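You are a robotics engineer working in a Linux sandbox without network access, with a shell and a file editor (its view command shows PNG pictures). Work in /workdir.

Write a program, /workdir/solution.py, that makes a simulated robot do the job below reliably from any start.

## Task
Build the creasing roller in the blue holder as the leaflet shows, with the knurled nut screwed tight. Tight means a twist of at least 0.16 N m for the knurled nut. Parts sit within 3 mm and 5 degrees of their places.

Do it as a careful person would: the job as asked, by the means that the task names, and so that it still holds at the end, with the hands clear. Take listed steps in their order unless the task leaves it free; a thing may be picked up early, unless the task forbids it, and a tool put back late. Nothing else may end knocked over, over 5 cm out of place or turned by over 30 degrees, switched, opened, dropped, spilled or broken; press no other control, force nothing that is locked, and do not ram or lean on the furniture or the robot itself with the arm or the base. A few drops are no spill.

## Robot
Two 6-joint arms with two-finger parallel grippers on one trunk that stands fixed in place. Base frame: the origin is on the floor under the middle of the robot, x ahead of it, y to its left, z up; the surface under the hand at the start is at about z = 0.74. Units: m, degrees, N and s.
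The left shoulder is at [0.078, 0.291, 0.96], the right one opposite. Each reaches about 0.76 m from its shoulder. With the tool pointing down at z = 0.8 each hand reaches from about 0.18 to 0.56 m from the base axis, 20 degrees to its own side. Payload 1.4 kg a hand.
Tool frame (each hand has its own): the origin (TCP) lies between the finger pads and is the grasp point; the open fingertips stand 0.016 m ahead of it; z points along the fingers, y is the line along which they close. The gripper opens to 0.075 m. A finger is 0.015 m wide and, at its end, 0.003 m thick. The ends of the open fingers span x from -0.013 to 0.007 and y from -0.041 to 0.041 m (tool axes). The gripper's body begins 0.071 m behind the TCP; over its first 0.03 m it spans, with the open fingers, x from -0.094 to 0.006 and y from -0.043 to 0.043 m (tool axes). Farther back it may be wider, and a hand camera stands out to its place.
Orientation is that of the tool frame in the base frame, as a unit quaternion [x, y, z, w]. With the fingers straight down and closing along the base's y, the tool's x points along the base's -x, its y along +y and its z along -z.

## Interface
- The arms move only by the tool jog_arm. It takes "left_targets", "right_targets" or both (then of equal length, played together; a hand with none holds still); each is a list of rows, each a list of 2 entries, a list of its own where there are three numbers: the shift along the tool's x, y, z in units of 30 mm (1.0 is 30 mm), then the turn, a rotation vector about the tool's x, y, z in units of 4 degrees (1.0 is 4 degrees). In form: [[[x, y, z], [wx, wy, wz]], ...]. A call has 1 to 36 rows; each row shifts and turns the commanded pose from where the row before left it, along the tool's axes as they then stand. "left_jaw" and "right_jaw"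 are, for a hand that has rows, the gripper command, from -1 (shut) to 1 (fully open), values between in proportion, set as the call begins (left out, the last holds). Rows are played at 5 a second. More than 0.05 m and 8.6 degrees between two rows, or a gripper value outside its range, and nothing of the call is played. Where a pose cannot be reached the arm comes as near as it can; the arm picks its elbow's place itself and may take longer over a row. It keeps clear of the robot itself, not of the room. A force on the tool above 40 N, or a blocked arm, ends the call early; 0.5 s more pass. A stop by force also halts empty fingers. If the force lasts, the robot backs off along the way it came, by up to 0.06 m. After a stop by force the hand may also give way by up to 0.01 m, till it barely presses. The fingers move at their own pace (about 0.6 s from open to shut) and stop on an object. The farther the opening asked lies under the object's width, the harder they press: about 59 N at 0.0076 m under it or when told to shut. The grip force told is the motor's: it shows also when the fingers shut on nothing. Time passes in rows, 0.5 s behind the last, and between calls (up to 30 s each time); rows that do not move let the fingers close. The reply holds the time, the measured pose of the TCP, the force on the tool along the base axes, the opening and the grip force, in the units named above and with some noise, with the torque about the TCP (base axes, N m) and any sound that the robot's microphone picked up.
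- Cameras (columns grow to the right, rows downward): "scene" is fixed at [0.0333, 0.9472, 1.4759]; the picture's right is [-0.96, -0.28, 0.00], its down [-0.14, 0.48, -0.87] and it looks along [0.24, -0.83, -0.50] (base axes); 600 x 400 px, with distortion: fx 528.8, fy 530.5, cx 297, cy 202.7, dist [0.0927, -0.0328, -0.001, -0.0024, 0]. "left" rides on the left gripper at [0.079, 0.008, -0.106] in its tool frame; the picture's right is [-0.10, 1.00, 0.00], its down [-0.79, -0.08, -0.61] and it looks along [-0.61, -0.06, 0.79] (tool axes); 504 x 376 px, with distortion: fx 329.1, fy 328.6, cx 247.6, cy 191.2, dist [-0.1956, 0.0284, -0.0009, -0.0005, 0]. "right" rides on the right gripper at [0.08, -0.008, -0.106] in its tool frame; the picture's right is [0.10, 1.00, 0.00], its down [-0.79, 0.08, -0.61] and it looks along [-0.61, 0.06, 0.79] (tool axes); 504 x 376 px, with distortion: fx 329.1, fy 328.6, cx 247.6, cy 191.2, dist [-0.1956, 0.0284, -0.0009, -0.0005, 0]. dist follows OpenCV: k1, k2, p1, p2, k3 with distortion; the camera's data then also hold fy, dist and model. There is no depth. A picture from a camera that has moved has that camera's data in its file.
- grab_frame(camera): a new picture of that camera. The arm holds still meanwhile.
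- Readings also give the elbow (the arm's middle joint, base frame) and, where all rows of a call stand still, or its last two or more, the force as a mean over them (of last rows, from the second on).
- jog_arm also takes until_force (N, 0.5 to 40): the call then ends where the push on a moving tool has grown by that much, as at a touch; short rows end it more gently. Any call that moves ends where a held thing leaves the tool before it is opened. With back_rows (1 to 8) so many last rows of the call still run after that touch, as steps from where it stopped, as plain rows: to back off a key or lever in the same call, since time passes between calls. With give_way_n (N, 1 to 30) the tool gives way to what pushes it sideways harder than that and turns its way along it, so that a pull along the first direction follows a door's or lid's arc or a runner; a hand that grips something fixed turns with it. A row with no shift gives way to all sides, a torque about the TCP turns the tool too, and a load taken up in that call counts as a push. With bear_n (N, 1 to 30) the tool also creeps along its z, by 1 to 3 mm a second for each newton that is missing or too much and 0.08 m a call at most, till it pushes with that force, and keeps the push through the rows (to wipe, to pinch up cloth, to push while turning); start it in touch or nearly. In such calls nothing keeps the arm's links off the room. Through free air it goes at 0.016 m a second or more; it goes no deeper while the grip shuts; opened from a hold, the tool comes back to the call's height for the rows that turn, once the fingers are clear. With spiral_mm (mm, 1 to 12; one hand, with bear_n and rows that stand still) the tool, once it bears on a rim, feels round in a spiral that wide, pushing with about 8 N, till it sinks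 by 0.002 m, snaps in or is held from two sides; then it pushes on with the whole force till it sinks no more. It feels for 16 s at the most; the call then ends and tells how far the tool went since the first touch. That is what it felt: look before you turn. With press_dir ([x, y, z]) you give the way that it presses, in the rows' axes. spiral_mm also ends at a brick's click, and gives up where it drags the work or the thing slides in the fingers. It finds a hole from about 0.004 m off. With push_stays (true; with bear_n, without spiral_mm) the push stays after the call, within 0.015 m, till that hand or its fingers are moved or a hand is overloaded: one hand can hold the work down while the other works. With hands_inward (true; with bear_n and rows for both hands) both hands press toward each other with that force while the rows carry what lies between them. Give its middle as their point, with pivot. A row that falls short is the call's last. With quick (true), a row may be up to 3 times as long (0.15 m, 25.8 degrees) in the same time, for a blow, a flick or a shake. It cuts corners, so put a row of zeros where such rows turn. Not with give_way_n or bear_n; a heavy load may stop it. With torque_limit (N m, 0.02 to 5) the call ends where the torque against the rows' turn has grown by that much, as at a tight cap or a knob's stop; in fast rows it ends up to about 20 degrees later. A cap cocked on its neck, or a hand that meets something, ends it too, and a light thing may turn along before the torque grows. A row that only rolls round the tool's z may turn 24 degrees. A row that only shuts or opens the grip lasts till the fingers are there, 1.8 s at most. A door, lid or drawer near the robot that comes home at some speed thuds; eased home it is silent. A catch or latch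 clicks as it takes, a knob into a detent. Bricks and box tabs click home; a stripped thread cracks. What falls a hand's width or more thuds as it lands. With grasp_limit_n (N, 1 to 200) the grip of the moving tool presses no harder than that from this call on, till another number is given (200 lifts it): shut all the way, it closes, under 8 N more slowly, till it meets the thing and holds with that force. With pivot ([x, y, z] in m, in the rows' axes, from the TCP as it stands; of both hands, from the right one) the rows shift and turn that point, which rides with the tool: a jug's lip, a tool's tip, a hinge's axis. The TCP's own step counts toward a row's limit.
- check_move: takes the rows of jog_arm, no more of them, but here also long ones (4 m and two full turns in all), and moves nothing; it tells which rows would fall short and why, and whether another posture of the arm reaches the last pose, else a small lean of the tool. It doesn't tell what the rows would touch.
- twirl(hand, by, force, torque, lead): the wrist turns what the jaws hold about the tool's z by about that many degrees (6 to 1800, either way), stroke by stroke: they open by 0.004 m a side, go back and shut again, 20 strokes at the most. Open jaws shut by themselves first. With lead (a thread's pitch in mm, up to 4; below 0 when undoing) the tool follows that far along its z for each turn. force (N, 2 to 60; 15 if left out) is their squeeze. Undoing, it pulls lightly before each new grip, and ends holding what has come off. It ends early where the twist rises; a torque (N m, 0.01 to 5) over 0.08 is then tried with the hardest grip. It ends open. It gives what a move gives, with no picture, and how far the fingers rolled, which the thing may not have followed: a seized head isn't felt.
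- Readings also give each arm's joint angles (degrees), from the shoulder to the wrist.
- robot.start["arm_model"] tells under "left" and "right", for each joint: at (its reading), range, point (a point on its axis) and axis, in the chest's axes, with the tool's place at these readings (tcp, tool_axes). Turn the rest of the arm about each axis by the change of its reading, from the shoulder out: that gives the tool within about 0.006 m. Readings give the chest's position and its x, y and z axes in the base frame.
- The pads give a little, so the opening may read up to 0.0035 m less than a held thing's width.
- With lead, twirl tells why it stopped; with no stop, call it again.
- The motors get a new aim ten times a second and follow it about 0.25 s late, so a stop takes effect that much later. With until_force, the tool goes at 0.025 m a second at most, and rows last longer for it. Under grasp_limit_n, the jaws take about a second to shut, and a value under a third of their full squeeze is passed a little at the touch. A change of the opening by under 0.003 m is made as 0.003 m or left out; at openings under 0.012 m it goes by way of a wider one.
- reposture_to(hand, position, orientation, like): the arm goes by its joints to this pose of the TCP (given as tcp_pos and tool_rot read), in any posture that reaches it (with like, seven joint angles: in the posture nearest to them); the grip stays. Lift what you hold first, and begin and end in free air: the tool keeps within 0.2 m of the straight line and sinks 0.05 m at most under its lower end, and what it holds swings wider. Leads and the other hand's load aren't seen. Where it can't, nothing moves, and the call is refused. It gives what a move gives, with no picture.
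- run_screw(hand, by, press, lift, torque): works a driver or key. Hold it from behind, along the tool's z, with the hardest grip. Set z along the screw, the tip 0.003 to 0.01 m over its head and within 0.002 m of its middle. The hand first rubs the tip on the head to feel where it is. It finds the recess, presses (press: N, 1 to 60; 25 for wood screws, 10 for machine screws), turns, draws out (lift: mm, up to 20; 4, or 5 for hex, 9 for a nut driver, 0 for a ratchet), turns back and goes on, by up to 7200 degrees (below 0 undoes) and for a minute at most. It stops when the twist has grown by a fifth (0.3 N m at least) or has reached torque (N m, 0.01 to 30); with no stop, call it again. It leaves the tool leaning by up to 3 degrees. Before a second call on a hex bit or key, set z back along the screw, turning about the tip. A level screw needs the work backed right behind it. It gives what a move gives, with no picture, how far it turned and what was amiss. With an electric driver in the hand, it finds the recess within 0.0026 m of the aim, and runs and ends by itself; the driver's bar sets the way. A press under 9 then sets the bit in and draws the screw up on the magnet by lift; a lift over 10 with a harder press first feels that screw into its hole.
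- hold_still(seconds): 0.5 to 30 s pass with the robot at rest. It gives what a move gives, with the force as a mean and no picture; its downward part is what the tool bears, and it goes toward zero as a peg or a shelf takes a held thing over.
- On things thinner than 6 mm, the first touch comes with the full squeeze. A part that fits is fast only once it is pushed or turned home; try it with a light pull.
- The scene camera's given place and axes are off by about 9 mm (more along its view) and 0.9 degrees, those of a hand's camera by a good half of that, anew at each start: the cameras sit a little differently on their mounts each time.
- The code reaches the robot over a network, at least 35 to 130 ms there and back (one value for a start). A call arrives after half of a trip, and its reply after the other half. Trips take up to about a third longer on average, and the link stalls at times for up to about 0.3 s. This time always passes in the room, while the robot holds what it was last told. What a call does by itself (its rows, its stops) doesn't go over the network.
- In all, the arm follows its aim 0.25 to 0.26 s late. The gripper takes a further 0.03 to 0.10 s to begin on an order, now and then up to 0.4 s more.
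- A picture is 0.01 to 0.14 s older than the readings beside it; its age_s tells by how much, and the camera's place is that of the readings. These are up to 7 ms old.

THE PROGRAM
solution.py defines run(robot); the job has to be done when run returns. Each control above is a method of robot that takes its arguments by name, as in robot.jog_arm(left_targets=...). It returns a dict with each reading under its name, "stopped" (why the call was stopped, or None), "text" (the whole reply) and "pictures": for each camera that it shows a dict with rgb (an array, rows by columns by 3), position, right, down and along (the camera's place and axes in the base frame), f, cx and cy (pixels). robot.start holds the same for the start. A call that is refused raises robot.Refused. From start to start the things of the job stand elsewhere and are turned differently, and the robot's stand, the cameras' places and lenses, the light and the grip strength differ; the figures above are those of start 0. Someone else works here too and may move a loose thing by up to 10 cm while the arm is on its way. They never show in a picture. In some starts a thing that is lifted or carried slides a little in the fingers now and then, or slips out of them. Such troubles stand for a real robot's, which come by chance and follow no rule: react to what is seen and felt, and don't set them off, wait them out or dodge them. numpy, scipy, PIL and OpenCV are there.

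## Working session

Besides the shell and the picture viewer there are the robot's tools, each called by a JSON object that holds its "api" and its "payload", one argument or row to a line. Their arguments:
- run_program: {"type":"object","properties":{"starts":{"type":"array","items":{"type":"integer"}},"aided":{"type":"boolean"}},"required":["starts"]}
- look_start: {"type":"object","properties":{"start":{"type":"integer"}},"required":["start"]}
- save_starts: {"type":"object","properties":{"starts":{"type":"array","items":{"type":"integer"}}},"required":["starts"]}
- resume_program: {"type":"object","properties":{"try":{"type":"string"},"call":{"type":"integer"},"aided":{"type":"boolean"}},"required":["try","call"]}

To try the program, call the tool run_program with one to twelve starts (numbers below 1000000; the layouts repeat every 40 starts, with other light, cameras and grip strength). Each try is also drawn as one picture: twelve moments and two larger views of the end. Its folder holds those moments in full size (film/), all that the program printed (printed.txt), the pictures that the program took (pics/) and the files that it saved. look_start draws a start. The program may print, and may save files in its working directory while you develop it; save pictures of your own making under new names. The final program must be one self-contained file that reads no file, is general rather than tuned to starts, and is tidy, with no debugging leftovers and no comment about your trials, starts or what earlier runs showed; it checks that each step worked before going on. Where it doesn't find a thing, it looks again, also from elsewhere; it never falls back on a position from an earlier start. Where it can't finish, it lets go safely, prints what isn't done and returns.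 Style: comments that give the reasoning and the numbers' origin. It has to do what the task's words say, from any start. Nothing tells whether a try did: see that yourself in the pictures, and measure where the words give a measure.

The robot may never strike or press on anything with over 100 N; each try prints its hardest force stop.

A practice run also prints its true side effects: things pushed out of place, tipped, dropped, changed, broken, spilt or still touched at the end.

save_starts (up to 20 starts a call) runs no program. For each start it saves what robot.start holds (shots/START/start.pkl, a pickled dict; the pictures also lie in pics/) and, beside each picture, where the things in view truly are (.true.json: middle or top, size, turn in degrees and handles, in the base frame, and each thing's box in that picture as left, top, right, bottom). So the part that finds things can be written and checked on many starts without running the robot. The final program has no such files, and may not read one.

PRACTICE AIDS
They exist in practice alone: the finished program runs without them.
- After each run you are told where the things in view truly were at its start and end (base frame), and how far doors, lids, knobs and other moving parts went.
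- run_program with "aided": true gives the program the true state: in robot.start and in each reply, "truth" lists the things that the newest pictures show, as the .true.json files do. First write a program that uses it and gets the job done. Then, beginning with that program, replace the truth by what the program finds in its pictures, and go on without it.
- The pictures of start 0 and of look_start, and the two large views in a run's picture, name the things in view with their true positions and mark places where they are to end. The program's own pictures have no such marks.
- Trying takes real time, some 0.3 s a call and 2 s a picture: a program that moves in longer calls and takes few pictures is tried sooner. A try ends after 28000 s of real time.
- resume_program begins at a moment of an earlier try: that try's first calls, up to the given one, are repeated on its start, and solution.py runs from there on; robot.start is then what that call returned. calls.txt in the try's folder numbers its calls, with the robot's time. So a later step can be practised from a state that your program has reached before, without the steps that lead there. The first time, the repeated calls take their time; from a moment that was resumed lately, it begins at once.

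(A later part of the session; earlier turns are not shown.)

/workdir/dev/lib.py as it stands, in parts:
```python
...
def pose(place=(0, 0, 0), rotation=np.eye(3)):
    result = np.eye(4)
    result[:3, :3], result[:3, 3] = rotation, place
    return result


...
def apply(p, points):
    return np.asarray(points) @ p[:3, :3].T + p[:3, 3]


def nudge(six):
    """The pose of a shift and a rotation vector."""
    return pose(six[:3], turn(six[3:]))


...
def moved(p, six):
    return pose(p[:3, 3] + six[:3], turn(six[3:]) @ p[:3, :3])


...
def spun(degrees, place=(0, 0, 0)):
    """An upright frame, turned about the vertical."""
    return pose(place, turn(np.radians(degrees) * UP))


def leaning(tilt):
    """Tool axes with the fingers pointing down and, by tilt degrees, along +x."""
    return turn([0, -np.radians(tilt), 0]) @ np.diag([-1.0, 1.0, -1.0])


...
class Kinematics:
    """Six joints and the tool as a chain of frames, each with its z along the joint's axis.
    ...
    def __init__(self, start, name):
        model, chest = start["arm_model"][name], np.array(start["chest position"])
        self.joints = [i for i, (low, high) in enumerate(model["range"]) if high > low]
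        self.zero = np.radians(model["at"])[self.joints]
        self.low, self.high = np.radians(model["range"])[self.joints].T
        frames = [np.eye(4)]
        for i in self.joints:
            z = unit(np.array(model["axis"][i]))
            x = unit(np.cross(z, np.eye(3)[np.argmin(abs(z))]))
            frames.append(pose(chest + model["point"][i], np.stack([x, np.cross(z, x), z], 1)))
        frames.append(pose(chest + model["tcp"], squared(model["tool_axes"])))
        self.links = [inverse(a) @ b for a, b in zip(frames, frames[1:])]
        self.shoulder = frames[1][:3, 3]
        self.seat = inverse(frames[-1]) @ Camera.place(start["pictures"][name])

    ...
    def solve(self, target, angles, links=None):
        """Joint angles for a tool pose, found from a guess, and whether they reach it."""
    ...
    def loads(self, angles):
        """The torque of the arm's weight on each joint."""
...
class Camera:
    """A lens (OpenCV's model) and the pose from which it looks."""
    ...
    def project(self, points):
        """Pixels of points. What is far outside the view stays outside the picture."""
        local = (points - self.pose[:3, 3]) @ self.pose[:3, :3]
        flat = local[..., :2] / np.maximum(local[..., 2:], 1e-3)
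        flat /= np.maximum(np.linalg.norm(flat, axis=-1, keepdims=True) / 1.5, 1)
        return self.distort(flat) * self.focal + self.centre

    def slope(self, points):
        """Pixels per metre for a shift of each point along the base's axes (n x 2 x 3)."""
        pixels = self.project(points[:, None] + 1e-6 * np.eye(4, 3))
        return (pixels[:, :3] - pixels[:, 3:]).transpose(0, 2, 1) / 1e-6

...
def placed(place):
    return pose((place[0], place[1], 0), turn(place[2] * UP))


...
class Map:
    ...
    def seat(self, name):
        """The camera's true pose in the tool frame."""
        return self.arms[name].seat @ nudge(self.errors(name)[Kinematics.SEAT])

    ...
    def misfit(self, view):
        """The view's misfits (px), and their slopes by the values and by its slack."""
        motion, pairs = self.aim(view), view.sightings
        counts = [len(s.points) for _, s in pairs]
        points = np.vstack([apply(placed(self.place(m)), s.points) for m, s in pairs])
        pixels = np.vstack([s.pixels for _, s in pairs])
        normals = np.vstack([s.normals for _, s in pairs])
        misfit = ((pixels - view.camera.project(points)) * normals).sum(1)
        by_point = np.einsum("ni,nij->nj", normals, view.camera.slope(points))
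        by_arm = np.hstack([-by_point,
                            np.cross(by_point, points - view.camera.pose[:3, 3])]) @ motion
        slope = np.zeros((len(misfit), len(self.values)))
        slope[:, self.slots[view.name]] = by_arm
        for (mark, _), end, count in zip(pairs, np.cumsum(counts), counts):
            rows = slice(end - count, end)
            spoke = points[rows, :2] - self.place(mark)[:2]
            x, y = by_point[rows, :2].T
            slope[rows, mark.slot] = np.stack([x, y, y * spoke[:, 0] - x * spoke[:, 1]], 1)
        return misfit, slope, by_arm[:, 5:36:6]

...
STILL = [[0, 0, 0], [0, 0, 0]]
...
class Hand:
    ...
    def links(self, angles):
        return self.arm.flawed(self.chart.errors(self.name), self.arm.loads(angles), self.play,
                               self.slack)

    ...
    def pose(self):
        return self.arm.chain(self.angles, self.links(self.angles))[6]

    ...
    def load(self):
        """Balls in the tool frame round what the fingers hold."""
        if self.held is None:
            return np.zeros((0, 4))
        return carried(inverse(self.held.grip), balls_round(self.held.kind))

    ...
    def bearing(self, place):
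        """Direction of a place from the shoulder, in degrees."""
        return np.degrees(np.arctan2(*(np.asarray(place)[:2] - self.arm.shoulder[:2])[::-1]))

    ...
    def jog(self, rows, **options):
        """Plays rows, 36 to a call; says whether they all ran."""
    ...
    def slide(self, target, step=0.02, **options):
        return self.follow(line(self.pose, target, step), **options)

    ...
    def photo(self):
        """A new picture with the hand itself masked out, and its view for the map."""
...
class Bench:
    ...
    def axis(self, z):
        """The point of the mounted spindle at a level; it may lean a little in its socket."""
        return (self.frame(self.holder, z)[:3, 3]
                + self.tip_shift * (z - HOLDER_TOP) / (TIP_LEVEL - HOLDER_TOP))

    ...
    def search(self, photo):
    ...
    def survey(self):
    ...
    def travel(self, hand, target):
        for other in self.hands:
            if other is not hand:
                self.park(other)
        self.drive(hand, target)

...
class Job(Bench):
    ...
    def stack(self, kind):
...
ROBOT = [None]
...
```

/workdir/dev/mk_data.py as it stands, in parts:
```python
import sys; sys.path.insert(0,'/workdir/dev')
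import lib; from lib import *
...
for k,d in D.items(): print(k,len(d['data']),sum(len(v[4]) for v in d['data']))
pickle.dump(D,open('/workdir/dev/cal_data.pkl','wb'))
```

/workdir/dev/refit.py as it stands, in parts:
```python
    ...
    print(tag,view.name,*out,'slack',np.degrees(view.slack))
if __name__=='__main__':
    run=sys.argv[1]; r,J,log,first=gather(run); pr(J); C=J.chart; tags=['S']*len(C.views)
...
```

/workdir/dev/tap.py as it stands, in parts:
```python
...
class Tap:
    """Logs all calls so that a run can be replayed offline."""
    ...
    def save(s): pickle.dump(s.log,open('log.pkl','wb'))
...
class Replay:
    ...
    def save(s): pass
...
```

```bash
cd /tmp; cat > /workdir/dev/fitmodel.py <<'E'
import sys,pickle; sys.path.insert(0,'/workdir/dev')
from lib import *
np.set_printoptions(precision=2,suppress=True,linewidth=190)
D=pickle.load(open('/workdir/dev/cal_data.pkl','rb'))
R=np.radians
class Model:
    """blocks: name -> (usual, spread)"""
    def __init__(s,blocks,fn):
        s.names=list(blocks); s.usual=np.concatenate([np.ravel(np.broadcast_to(b[0],np.shape(b[1]))) for b in blocks.values()]); s.spread=np.concatenate([np.ravel(b[1]) for b in blocks.values()])
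        e=np.cumsum([np.size(b[1]) for b in blocks.values()]); s.sl={n:slice(x-np.size(b[1]),x) for (n,b),x in zip(blocks.items(),e)}; s.fn=fn; s.n=len(s.usual)
    def split(s,v): return {n:v[x] for n,x in s.sl.items()}
    def cam(s,v,A,q,loads,play):
        p=s.split(v); return s.fn(p,A,q,loads,play)@A.seat@nudge(p['seat'])
def fit(M,d,keep=lambda v:True,slack=(0.0002,R(0.05)),iters=(10,5,2,1,0,0),pin=0.00035,show=False):
    arms={n:Kinematics(d['start'],n) for n in ('left','right')}; off={'left':0,'right':M.n}
    data=[v for v in d['data']]; use=[keep(v) for v in data]
    keys=sorted({o[0] for v in data for o in v[4]}); ki={k:2*M.n+3*i for i,k in enumerate(keys)}
    prior=np.concatenate([M.usual,M.usual]+[(*k[1],k[2]) for k in keys]); spread=np.concatenate([M.spread,M.spread]+[(pin*(3 if k[0]=='holder' else 1),)*2+(0.03,) for k in keys])
    x=prior.copy(); loads=[arms[v[0]].loads(v[1]) for v in data]; S=np.diag(np.repeat(slack,3)**-2.); sl=np.zeros((len(data),6))
    live=np.flatnonzero(M.spread>1e-7)
    for it,tol in enumerate(iters):
        H=np.diag(spread**-2.); g=(prior-x)/spread**2; cost=(((x-prior)/spread)**2).sum(); pc=cost; fol=[]; raw=[]
        for n,A in arms.items():
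            cam=Camera(d['start']['pictures'][n]); i0=off[n]+M.sl['seat'].start
            def f(e): cam.pose=A.seat@nudge(e); return cam.project(Map.FINGERTIPS).ravel()
            e=x[i0:i0+6]; f0=f(e); Jt=np.stack([(f(e+1e-6*u)-f0)/1e-6 for u in np.eye(6)],1); r=np.ravel(d['tips'][n])-f0
            H[i0:i0+6,i0:i0+6]+=Jt.T@Jt/.09; g[i0:i0+6]+=Jt.T@r/.09; cost+=r@r/.09
        for vi,(n,q,play,cam,obs) in enumerate(data):
            A=arms[n]; v=x[off[n]:off[n]+M.n]; c0=M.cam(v,A,q,loads[vi],play)
            pts=np.vstack([apply(placed(x[ki[o[0]]:ki[o[0]]+3]),o[1]) for o in obs]); px,nm,sg=(np.concatenate([o[k] for o in obs]) for k in (2,3,4))
            cam.pose=c0; r0=((px-cam.project(pts))*nm).sum(1); w0=1/sg**2; raw.append(np.sqrt((w0*r0**2).sum()/w0.sum()))
            if not use[vi]: continue
            mo=np.zeros((6,M.n))
            for j in live:
                u=v.copy(); u[j]+=1e-5; c=M.cam(u,A,q,loads[vi],play); dR=c[:3,:3]@c0[:3,:3].T
                mo[:,j]=np.r_[c[:3,3]-c0[:3,3],(dR[2,1]-dR[1,2])/2,(dR[0,2]-dR[2,0])/2,(dR[1,0]-dR[0,1])/2]/1e-5
            cam.pose=moved(c0,sl[vi]); r=((px-cam.project(pts))*nm).sum(1)
            bp=np.einsum('ni,nij->nj',nm,cam.slope(pts)); bc=np.hstack([-bp,np.cross(bp,pts-cam.pose[:3,3])])
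            Jv=np.zeros((len(r),len(x))); Jv[:,off[n]:off[n]+M.n]=bc@mo; a=0
            for o in obs:
                b=a+len(o[1]); i=ki[o[0]]; sp=pts[a:b,:2]-x[i:i+2]; Jv[a:b,i:i+3]=np.c_[bp[a:b,:2],bp[a:b,1]*sp[:,0]-bp[a:b,0]*sp[:,1]]; a=b
            w=1/sg**2/(1+(r/3)**2/(sg**2+tol**2))**2; cost+=(r**2/sg**2/(1+(r/3/sg)**2)).sum()+sl[vi]@S@sl[vi]
            own=np.linalg.inv(bc.T*w@bc+S); sh=bc.T*w@Jv; op=bc.T*w@r-S@sl[vi]
            H+=Jv.T*w@Jv-sh.T@own@sh; g+=Jv.T*w@r-sh.T@own@op; fol.append((vi,own@op,own@sh))
        st=np.linalg.solve(H,g); x+=st
        for vi,a,b in fol: sl[vi]+=a-b@st
    sd=np.sqrt(np.diag(np.linalg.inv(H))); ev=cost+np.linalg.slogdet(H*np.outer(spread,spread))[1]
    raw=np.array(raw); use=np.array(use)
    return dict(x=x,sd=sd,cost=cost,pc=pc,ev=ev,raw=raw,use=use,off=off,arms=arms,data=data,sl=sl,H=H,loads=loads)
def report(M,F,names=()):
    print('  evidence %.0f cost %.0f prior %.0f  raw px: used med %.2f rms %.2f'%(F['ev'],F['cost'],F['pc'],np.median(F['raw'][F['use']]),np.sqrt(np.mean(F['raw'][F['use']]**2))), 'unused med %.2f'%np.median(F['raw'][~F['use']]) if (~F['use']).any() else '')
    for n in names:
        for a,o in F['off'].items():
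            sc=np.tile([1e3]*3+[57.3]*3,(M.sl[n].stop-M.sl[n].start)//6) if n in('seat','link') else 1e3 if n.startswith('mm') else 1 if n.startswith('k') else 57.3
            print('    ',n,a[0],F['x'][o:o+M.n][M.sl[n]]*sc,'+-',F['sd'][o:o+M.n][M.sl[n]]*sc)
LINK=np.c_[np.outer([0.005]+[0.001]*6,[1,1,1]),R(np.outer([1.0]+[0.25]*6,[1,1])),np.zeros(7)+1e-8].ravel()
SEAT=(0,np.array([0.005]*3+[0.008]*3))
def chain(p,A,q,dq):
    L=p['link'].reshape(7,6).copy(); L[:6,5]+=dq
    return A.chain(q,[l@nudge(e) for l,e in zip(A.links,L)])
def old(p,A,q,loads,play): return chain(p,A,q,p['off']+p['flex']*loads+p['play']*play)[6]
OLD=Model(dict(link=(0,LINK),off=(0,R([.8,.8,.8,2.2,2.2,2.5])),flex=(R([0,0.04,0.03,0.35,1.25,0]),R([0.05,0.05,0.05,0.15,0.3,0.15])),play=(R([-0.11,-0.02,-0.01,0,-0.04,-0.02]),R([0.06]+[0.03]*5)),seat=SEAT),old)
def two(p,A,q,loads,play):
    dq=p['off']+p['flex']*loads+p['play']*play
    T=chain(p,A,q,dq)[6]; T[:3,:3]=chain(p,A,q,dq+p['toff']+p['tflex']*loads+p['tplay']*play)[6][:3,:3]; return T
TWO=Model(dict(link=(0,LINK),off=(0,R([.8,.8,.8,2.2,2.2,2.5])),flex=(0,R([0.1,0.1,0.1,0.5,1.5,0.15])),play=(0,R([0.1]+[0.05]*5)),
   toff=(0,R([3,1e-7,1e-7,4,3,1e-7])),tflex=(0,R([1e-7,.2,.2,1,1.5,1e-7])),tplay=(0,R([0.1]*6)),seat=SEAT),two)
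if __name__=='__main__':
    for k in sys.argv[1:]:
        keep=lambda v: not (k=='20' and v[0]=='right' and v[1][2]<R(56))
        print(k,'old'); report(OLD,fit(OLD,D[k],keep),('off',))
        print(k,'two'); report(TWO,fit(TWO,D[k],keep),('off','toff','flex','tflex','play','tplay','seat'))
E
(python3 /workdir/dev/fitmodel.py 20 7 > o1.txt &  python3 /workdir/dev/fitmodel.py 1 10 > o2.txt; wait); cat o1.txt o2.txt
```

```text
20 old
  evidence 1492 cost 1065 prior 228  raw px: used med 0.24 rms 0.28 unused med 0.79
     off l [ 0.22  0.62  0.15 -1.85 -0.31 -1.67] +- [0.27 0.32 0.38 0.37 0.26 0.22]
     off r [ 0.43  0.38  0.29  6.57 -0.05  0.28] +- [0.29 0.36 0.42 0.39 0.32 0.23]
20 two
  evidence 1558 cost 1037 prior 227  raw px: used med 0.23 rms 0.26 unused med 0.76
     off l [ 0.18  0.23  0.36 -1.68 -0.53 -1.73] +- [0.27 0.47 0.48 0.48 0.35 0.24]
     off r [ 0.3   1.04  0.28  6.2  -0.32  0.39] +- [0.3  0.5  0.51 0.51 0.44 0.3 ]
     toff l [-0.23  0.    0.    0.42  0.16  0.  ] +- [0.24 0.   0.   1.   0.23 0.  ]
     toff r [ 0.38  0.    0.   -0.3   0.42  0.  ] +- [0.42 0.   0.   1.05 0.27 0.  ]
     flex l [ 0.    0.06  0.02  0.47  0.93 -0.  ] +- [0.1  0.03 0.08 0.26 0.68 0.15]
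     flex r [0.   0.02 0.02 1.06 1.52 0.  ] +- [0.1  0.03 0.09 0.3  0.73 0.15]
     tflex l [ 0.   -0.04 -0.04  0.04  0.21  0.  ] +- [0.   0.03 0.18 0.34 0.8  0.  ]
     tflex r [ 0.    0.06  0.02 -0.01 -1.12  0.  ] +- [0.   0.04 0.19 0.56 0.89 0.  ]
     play l [-0.11 -0.01 -0.   -0.01 -0.01  0.  ] +- [0.01 0.01 0.02 0.02 0.02 0.04]
     play r [-0.16 -0.03  0.01  0.01 -0.08 -0.  ] +- [0.02 0.02 0.02 0.02 0.02 0.04]
     tplay l [ 0.01  0.   -0.01 -0.01 -0.02 -0.  ] +- [0.02 0.04 0.05 0.03 0.03 0.04]
     tplay r [ 0.06  0.01  0.01 -0.02  0.05  0.01] +- [0.03 0.05 0.05 0.04 0.03 0.05]
     seat l [-2.6  -6.4   0.66  0.1   0.03 -0.14] +- [0.69 0.55 0.34 0.22 0.26 0.12]
     seat r [-0.74 -2.42  9.11 -0.64  0.21 -0.14] +- [0.65 0.53 0.31 0.22 0.26 0.12]
7 old
  evidence 745 cost 458 prior 333  raw px: used med 0.16 rms 0.19 
     off l [-0.22 -0.14 -0.32 -1.05 -1.02  1.39] +- [0.36 0.59 0.62 0.72 0.47 0.31]
     off r [ 0.31 -0.18 -0.52 -1.61  1.12 -0.06] +- [0.34 0.58 0.6  0.67 0.4  0.25]
7 two
  evidence 797 cost 457 prior 334  raw px: used med 0.16 rms 0.18 
     off l [-0.37 -0.15 -0.19 -0.09 -1.    1.57] +- [0.39 0.69 0.66 1.02 0.66 0.65]
     off r [ 0.3  -0.16 -0.47 -1.13  1.01 -0.11] +- [0.35 0.68 0.65 0.87 0.47 0.38]
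     toff l [ 0.17  0.    0.   -0.83 -0.03  0.  ] +- [0.79 0.   0.   1.42 0.44 0.  ]
     toff r [-0.02  0.    0.   -0.69  0.16  0.  ] +- [0.49 0.   0.   1.28 0.27 0.  ]
     flex l [ 0.    0.02 -0.01  0.21  0.63  0.  ] +- [0.1  0.06 0.09 0.43 0.95 0.15]
     flex r [ 0.    0.02 -0.03  0.2   0.78  0.  ] +- [0.1  0.05 0.09 0.39 0.86 0.15]
     tflex l [ 0.    0.01 -0.02 -0.24  0.15  0.  ] +- [0.   0.1  0.19 0.9  1.22 0.  ]
     tflex r [ 0.    0.04 -0.01 -0.07  0.47  0.  ] +- [0.   0.08 0.19 0.74 1.09 0.  ]
     play l [-0.09  0.   -0.03 -0.01 -0.01 -0.01] +- [0.04 0.04 0.04 0.03 0.05 0.05]
     play r [-0.1  -0.   -0.01 -0.01 -0.03  0.  ] +- [0.05 0.03 0.04 0.04 0.04 0.05]
     tplay l [-0.02 -0.01  0.01 -0.   -0.02 -0.03] +- [0.05 0.09 0.09 0.07 0.08 0.06]
     tplay r [ 0.02 -0.    0.    0.   -0.08 -0.01] +- [0.06 0.09 0.09 0.09 0.08 0.06]
     seat l [-0.64 -0.08  1.53 -0.05 -0.05 -0.07] +- [0.7  0.57 0.34 0.23 0.26 0.13]
     seat r [-0.5   0.43 -1.28  0.02  0.11 -0.47] +- [0.7  0.59 0.36 0.23 0.26 0.13]
1 old
  evidence 1116 cost 662 prior 97  raw px: used med 0.29 rms 0.46 
     off l [-0.6   0.72 -0.28  0.89 -1.91 -6.03] +- [0.27 0.3  0.35 0.35 0.26 0.21]
     off r [-0.26 -0.35  0.15  0.41 -1.26  1.26] +- [0.28 0.35 0.35 0.36 0.26 0.24]
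1 two
  evidence 1194 cost 642 prior 103  raw px: used med 0.27 rms 0.43 
     off l [-0.62  1.16 -0.2   1.11 -2.15 -5.99] +- [0.27 0.4  0.39 0.44 0.35 0.24]
     off r [-0.23 -0.37  0.2   0.2  -0.91  1.49] +- [0.28 0.47 0.39 0.48 0.4  0.27]
     toff l [ 0.06  0.    0.   -0.52  0.23  0.  ] +- [0.25 0.   0.   0.77 0.23 0.  ]
     toff r [ 0.4   0.    0.    0.48 -0.27  0.  ] +- [0.27 0.   0.   0.6  0.31 0.  ]
     flex l [ 0.   -0.   -0.07  0.25  0.54  0.  ] +- [0.1  0.02 0.05 0.25 0.66 0.15]
     flex r [ 0.    0.05 -0.    0.49  1.07  0.  ] +- [0.1  0.02 0.05 0.23 0.76 0.15]
     tflex l [ 0.    0.04 -0.03  0.28  0.6   0.  ] +- [0.   0.02 0.14 0.32 0.8  0.  ]
     tflex r [ 0.   -0.03  0.03 -0.13  0.28  0.  ] +- [0.   0.03 0.1  0.28 0.92 0.  ]
     play l [-0.06 -0.01  0.    0.02 -0.02 -0.01] +- [0.01 0.01 0.01 0.02 0.03 0.04]
     play r [-0.09 -0.01 -0.01  0.01 -0.02  0.01] +- [0.01 0.01 0.01 0.02 0.03 0.04]
     tplay l [ 0.01  0.    0.   -0.05 -0.03  0.  ] +- [0.02 0.04 0.03 0.03 0.04 0.04]
     tplay r [ 0.01 -0.02  0.01 -0.07 -0.02 -0.04] +- [0.03 0.04 0.03 0.05 0.04 0.05]
     seat l [ 1.3  -1.67 -5.72 -0.08 -0.04 -0.12] +- [0.71 0.58 0.37 0.22 0.26 0.13]
     seat r [ 0.55 -0.38  9.48 -0.37  0.11 -0.31] +- [0.64 0.52 0.31 0.22 0.25 0.12]
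10 old
  evidence 1116 cost 687 prior 153  raw px: used med 0.26 rms 0.33 
     off l [-0.12  0.16 -0.37  1.99 -1.42 -2.52] +- [0.3  0.43 0.4  0.39 0.27 0.27]
     off r [-0.67 -0.05 -0.12 -0.38 -2.02  1.47] +- [0.27 0.34 0.32 0.34 0.26 0.2 ]
10 two
  evidence 1202 cost 677 prior 155  raw px: used med 0.25 rms 0.31 
     off l [-0.14  0.1  -0.29  1.81 -1.71 -2.56] +- [0.31 0.53 0.49 0.51 0.4  0.31]
     off r [-0.74  0.14 -0.14 -0.26 -2.1   1.6 ] +- [0.27 0.44 0.35 0.43 0.34 0.22]
     toff l [-0.06  0.    0.    0.04  0.32  0.  ] +- [0.29 0.   0.   0.99 0.31 0.  ]
     toff r [ 0.32  0.    0.   -0.26  0.09  0.  ] +- [0.21 0.   0.   0.52 0.23 0.  ]
     flex l [ 0.    0.05  0.02  0.36  0.98 -0.  ] +- [0.1  0.03 0.08 0.28 0.79 0.15]
     flex r [ 0.    0.03 -0.    0.29  1.23  0.  ] +- [0.1  0.02 0.03 0.23 0.63 0.15]
     tflex l [ 0.    0.    0.04 -0.02 -0.63  0.  ] +- [0.   0.05 0.19 0.35 0.99 0.  ]
     tflex r [ 0.    0.01 -0.01  0.17  0.38  0.  ] +- [0.   0.03 0.08 0.27 0.71 0.  ]
     play l [-0.08 -0.01  0.01 -0.   -0.06 -0.  ] +- [0.02 0.02 0.02 0.02 0.04 0.04]
     play r [-0.08 -0.01 -0.   -0.    0.01  0.02] +- [0.01 0.01 0.01 0.02 0.02 0.04]
     tplay l [-0.03  0.01  0.02 -0.    0.01 -0.  ] +- [0.03 0.05 0.06 0.04 0.05 0.05]
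     tplay r [ 0.01 -0.01 -0.01 -0.01 -0.01 -0.05] +- [0.03 0.03 0.03 0.03 0.03 0.04]
     seat l [ 3.64 -1.73 -2.76 -0.06  0.38  0.06] +- [0.7  0.57 0.36 0.22 0.26 0.13]
     seat r [ 3.11  2.49  6.18 -0.86  0.39  0.24] +- [0.66 0.54 0.33 0.22 0.25 0.12]
```

```bash
cd /tmp; cat > f2.py <<'E'
import sys; sys.path.insert(0,'/workdir/dev')
from fitmodel import *
import fitmodel
L2=LINK.copy(); L2[:3]=0.03
M=Model(dict(link=(0,L2),off=(0,R([.8,.8,.8,3,3,3])),flex=(R([0,0.04,0.03,0.35,1.25,0]),R([0.05,0.05,0.05,0.15,0.3,0.15])),play=(R([-0.11,-0.02,-0.01,0,-0.04,-0.02]),R([0.06]+[0.03]*5)),seat=SEAT),old)
for k in sys.argv[1:]:
    keep=lambda v: not (k=='20' and v[0]=='right' and v[1][2]<R(56))
    F=fit(M,D[k],keep); print(k); report(M,F,('off',))
    for a,o in F['off'].items():
        A=F['arms'][a]; v=F['x'][o:o+M.n]; p=M.split(v)
        print('   ',a,'base shift',A.links[0][:3,:3]@v[:3]*1e3,'+-',abs(A.links[0][:3,:3])@F['sd'][o:o+3]*1e3,'rot',A.links[0][:3,:3]@v[3:6]*57.3)
        T=old(p,A,A.zero,A.loads(A.zero),0); print('     at start: dp',gap(A.chain(A.zero)[6],T)*([1e3]*3+[57.3]*3))
    if k=='20':
        for v,r,u in zip(F['data'],F['raw'],F['use']):
            if not u: print(np.degrees(v[1]).round(0),round(r,1),len(v[4]))
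E
(python3 f2.py 20 7 > o1.txt &  python3 f2.py 1 10 > o2.txt; wait); cat o1.txt o2.txt
```

```text
20
  evidence 1473 cost 1022 prior 186  raw px: used med 0.24 rms 0.28 unused med 0.80
     off l [ 0.21  0.64  0.16 -1.88 -0.31 -1.67] +- [0.27 0.32 0.38 0.38 0.26 0.22]
     off r [ 0.45  0.32  0.24  6.73 -0.08  0.31] +- [0.29 0.36 0.42 0.4  0.32 0.23]
    left base shift [-4.88 -0.89  0.99] +- [0.54 0.57 2.15] rot [ 0.13 -1.23  0.  ]
     at start: dp [-1.65 -2.77  0.87 -0.4  -1.58 -1.62]
    right base shift [30.68 -4.76 -4.06] +- [0.56 0.56 2.38] rot [ 0.92 -0.7   0.  ]
     at start: dp [  0.92 -10.35   3.04  -1.67   6.72   0.44]
[54. 44. 53. 77. 90. 80.] 0.4 6
[54. 45. 51. 77. 90. 80.] 0.5 5
[54. 47. 48. 78. 90. 80.] 0.6 5
[55. 49. 44. 79. 90. 81.] 0.7 5
[55. 48. 46. 80. 90. 80.] 0.8 5
[54. 45. 51. 78. 90. 80.] 0.4 5
[54. 43. 54. 76. 90. 80.] 0.3 5
[54. 42. 56. 75. 90. 80.] 0.2 6
[ 28.  64.  51.  37.  84. -15.] 2.7 2
[ 28.  67.  44.  41.  84. -15.] 7.3 2
[ 28.  69.  39.  44.  84. -15.] 7.7 1
[ 28.  70.  35.  44.  84. -15.] 12.7 1
[ 28.  70.  33.  50.  84. -14.] 20.7 2
[ 28.  70.  36.  51.  84. -14.] 20.2 2
[ 28.  71.  37.  51.  84. -14.] 13.1 2
7
  evidence 764 cost 453 prior 328  raw px: used med 0.16 rms 0.19 
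     off l [-0.21 -0.06 -0.3  -1.25 -1.    1.42] +- [0.37 0.61 0.69 0.86 0.48 0.32]
     off r [ 0.3  -0.07 -0.45 -1.74  1.12 -0.07] +- [0.34 0.59 0.65 0.77 0.4  0.25]
    left base shift [-6.6   2.17  0.16] +- [2.39 2.43 4.33] rot [ 0.17 -0.43  0.  ]
     at start: dp [-2.34 -2.42  1.6  -1.55 -1.05  1.73]
    right base shift [-8.23  1.43  1.03] +- [1.28 1.19 3.88] rot [-0.34 -0.49  0.  ]
     at start: dp [-2.11  5.89  0.8  -0.1  -2.74  0.41]
1
  evidence 1137 cost 659 prior 94  raw px: used med 0.29 rms 0.46 
     off l [-0.6   0.71 -0.28  0.9  -1.93 -6.04] +- [0.27 0.3  0.35 0.35 0.26 0.21]
     off r [-0.26 -0.35  0.14  0.42 -1.27  1.26] +- [0.28 0.35 0.35 0.37 0.27 0.24]
    left base shift [ 3.07 -2.99  0.25] +- [0.54 0.6  1.71] rot [ 0.36 -0.91  0.  ]
     at start: dp [-1.97  1.    2.58 -0.95  1.01 -5.21]
    right base shift [ 1.96 -2.99 -1.16] +- [0.72 0.77 1.51] rot [-0.19 -0.27  0.  ]
     at start: dp [-1.98 -1.24  1.43  0.73  0.69 -1.54]
10
  evidence 1136 cost 682 prior 149  raw px: used med 0.26 rms 0.33 
     off l [-0.1   0.11 -0.35  2.02 -1.42 -2.53] +- [0.31 0.43 0.41 0.4  0.27 0.27]
     off r [-0.67 -0.04 -0.12 -0.39 -2.04  1.48] +- [0.27 0.34 0.32 0.34 0.26 0.2 ]
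    left base shift [ 8.53  0.29 -0.4 ] +- [1.09 1.14 2.59] rot [ 0.24 -0.56  0.  ]
     at start: dp [-1.88  3.84  2.35  0.08  2.15 -2.29]
    right base shift [ 0.29 -3.85  0.59] +- [0.57 0.64 1.46] rot [ 0.   -0.29  0.  ]
     at start: dp [-1.95  1.46  2.85  1.98  0.19 -2.19]
```

```bash
cd /workdir; python3 - <<'E'
import pickle,numpy as np,sys
sys.path.insert(0,'dev')
from lib import *
np.set_printoptions(precision=4,suppress=True)
for run in ('023_start20','023_start1'):
    s=pickle.load(open(f'runs/{run}/log.pkl','rb'))[0][2]
    A=Kinematics(s,'right'); print(A.shoulder, s['arm_model']['right']['tcp'], s['right_tcp_pos'], s['chest position'])
for e in (2,6,10,14,20,30):
    q=A.zero.copy(); q[2]=np.radians(e); F=A.chain(q); print(e,np.linalg.norm(np.cross(F[3,:3,3]-F[1,:3,3],F[1,:3,2])))
E
cat > solution.py <<'E'
import sys; sys.path.insert(0,'/workdir/dev')
import lib; from lib import *
from tap import *
def run(robot):
    robot=Tap(robot); lib.ROBOT[0]=robot; out=[]
    try:
        J=Job(robot); J.survey(); C=J.chart
        grabs=[x for n,k,x in robot.log if n=='grab_frame']
        out=[(v,[s for _,s in v.sightings],dict(truth=g.get('truth'))) for v,g in zip(C.views,grabs)]
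        for h in J.hands[::-1]:
            b=h.bearing(J.axis(0.9)); sh=h.arm.shoulder
            def at(r): return spun(b,(sh[0]+r*np.cos(np.radians(b)),sh[1]+r*np.sin(np.radians(b)),0.955))@pose(rotation=leaning(30))
            rs=np.arange(0.40,0.62,0.002); q=h.arm.zero; el=[]
            for r in rs:
                q,ok=h.arm.solve(at(r),q,h.links(q)); el.append(np.degrees(q[2]) if ok else 0)
            pick=[rs[np.argmin(abs(np.array(el)-e))] for e in (85,70,58,50,43,37,32,27,22)]
            J.travel(h,at(pick[0]))
            for r in pick:
                ok=h.slide(at(r),0.004); h.jog([STILL]*3); f=h.reply[h.name+'_wrist_force']
                ph,v=h.photo(); out.append((v,J.search(ph),dict(truth=robot.truth,force=f)))
                if not ok or np.linalg.norm(f)>9: break
            h.slide(at(pick[1]),0.008)
        pickle.dump((out,C.tips,J),open('out.pkl','wb')) if False else None
    finally:
        for h in J.hands: h.robot=None
        pickle.dump((robot.start,out,J),open('out.pkl','wb')); robot.save()
E
```

```text
[ 0.0599 -0.3     0.9192] [0.3432, -0.1931, 0.0045] [0.3433, -0.1931, 0.9646] [-0.0001, -0.0, 0.9601]
[ 0.0601 -0.3     0.9191] [0.3133, -0.1131, 0.007] [0.3133, -0.1131, 0.9669] [0.0001, -0.0, 0.96]
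2 0.5135299431435026
6 0.5150653768711375
10 0.5159736065941708
14 0.5162535240662338
20 0.5154947774005612
30 0.5110947426862829
```

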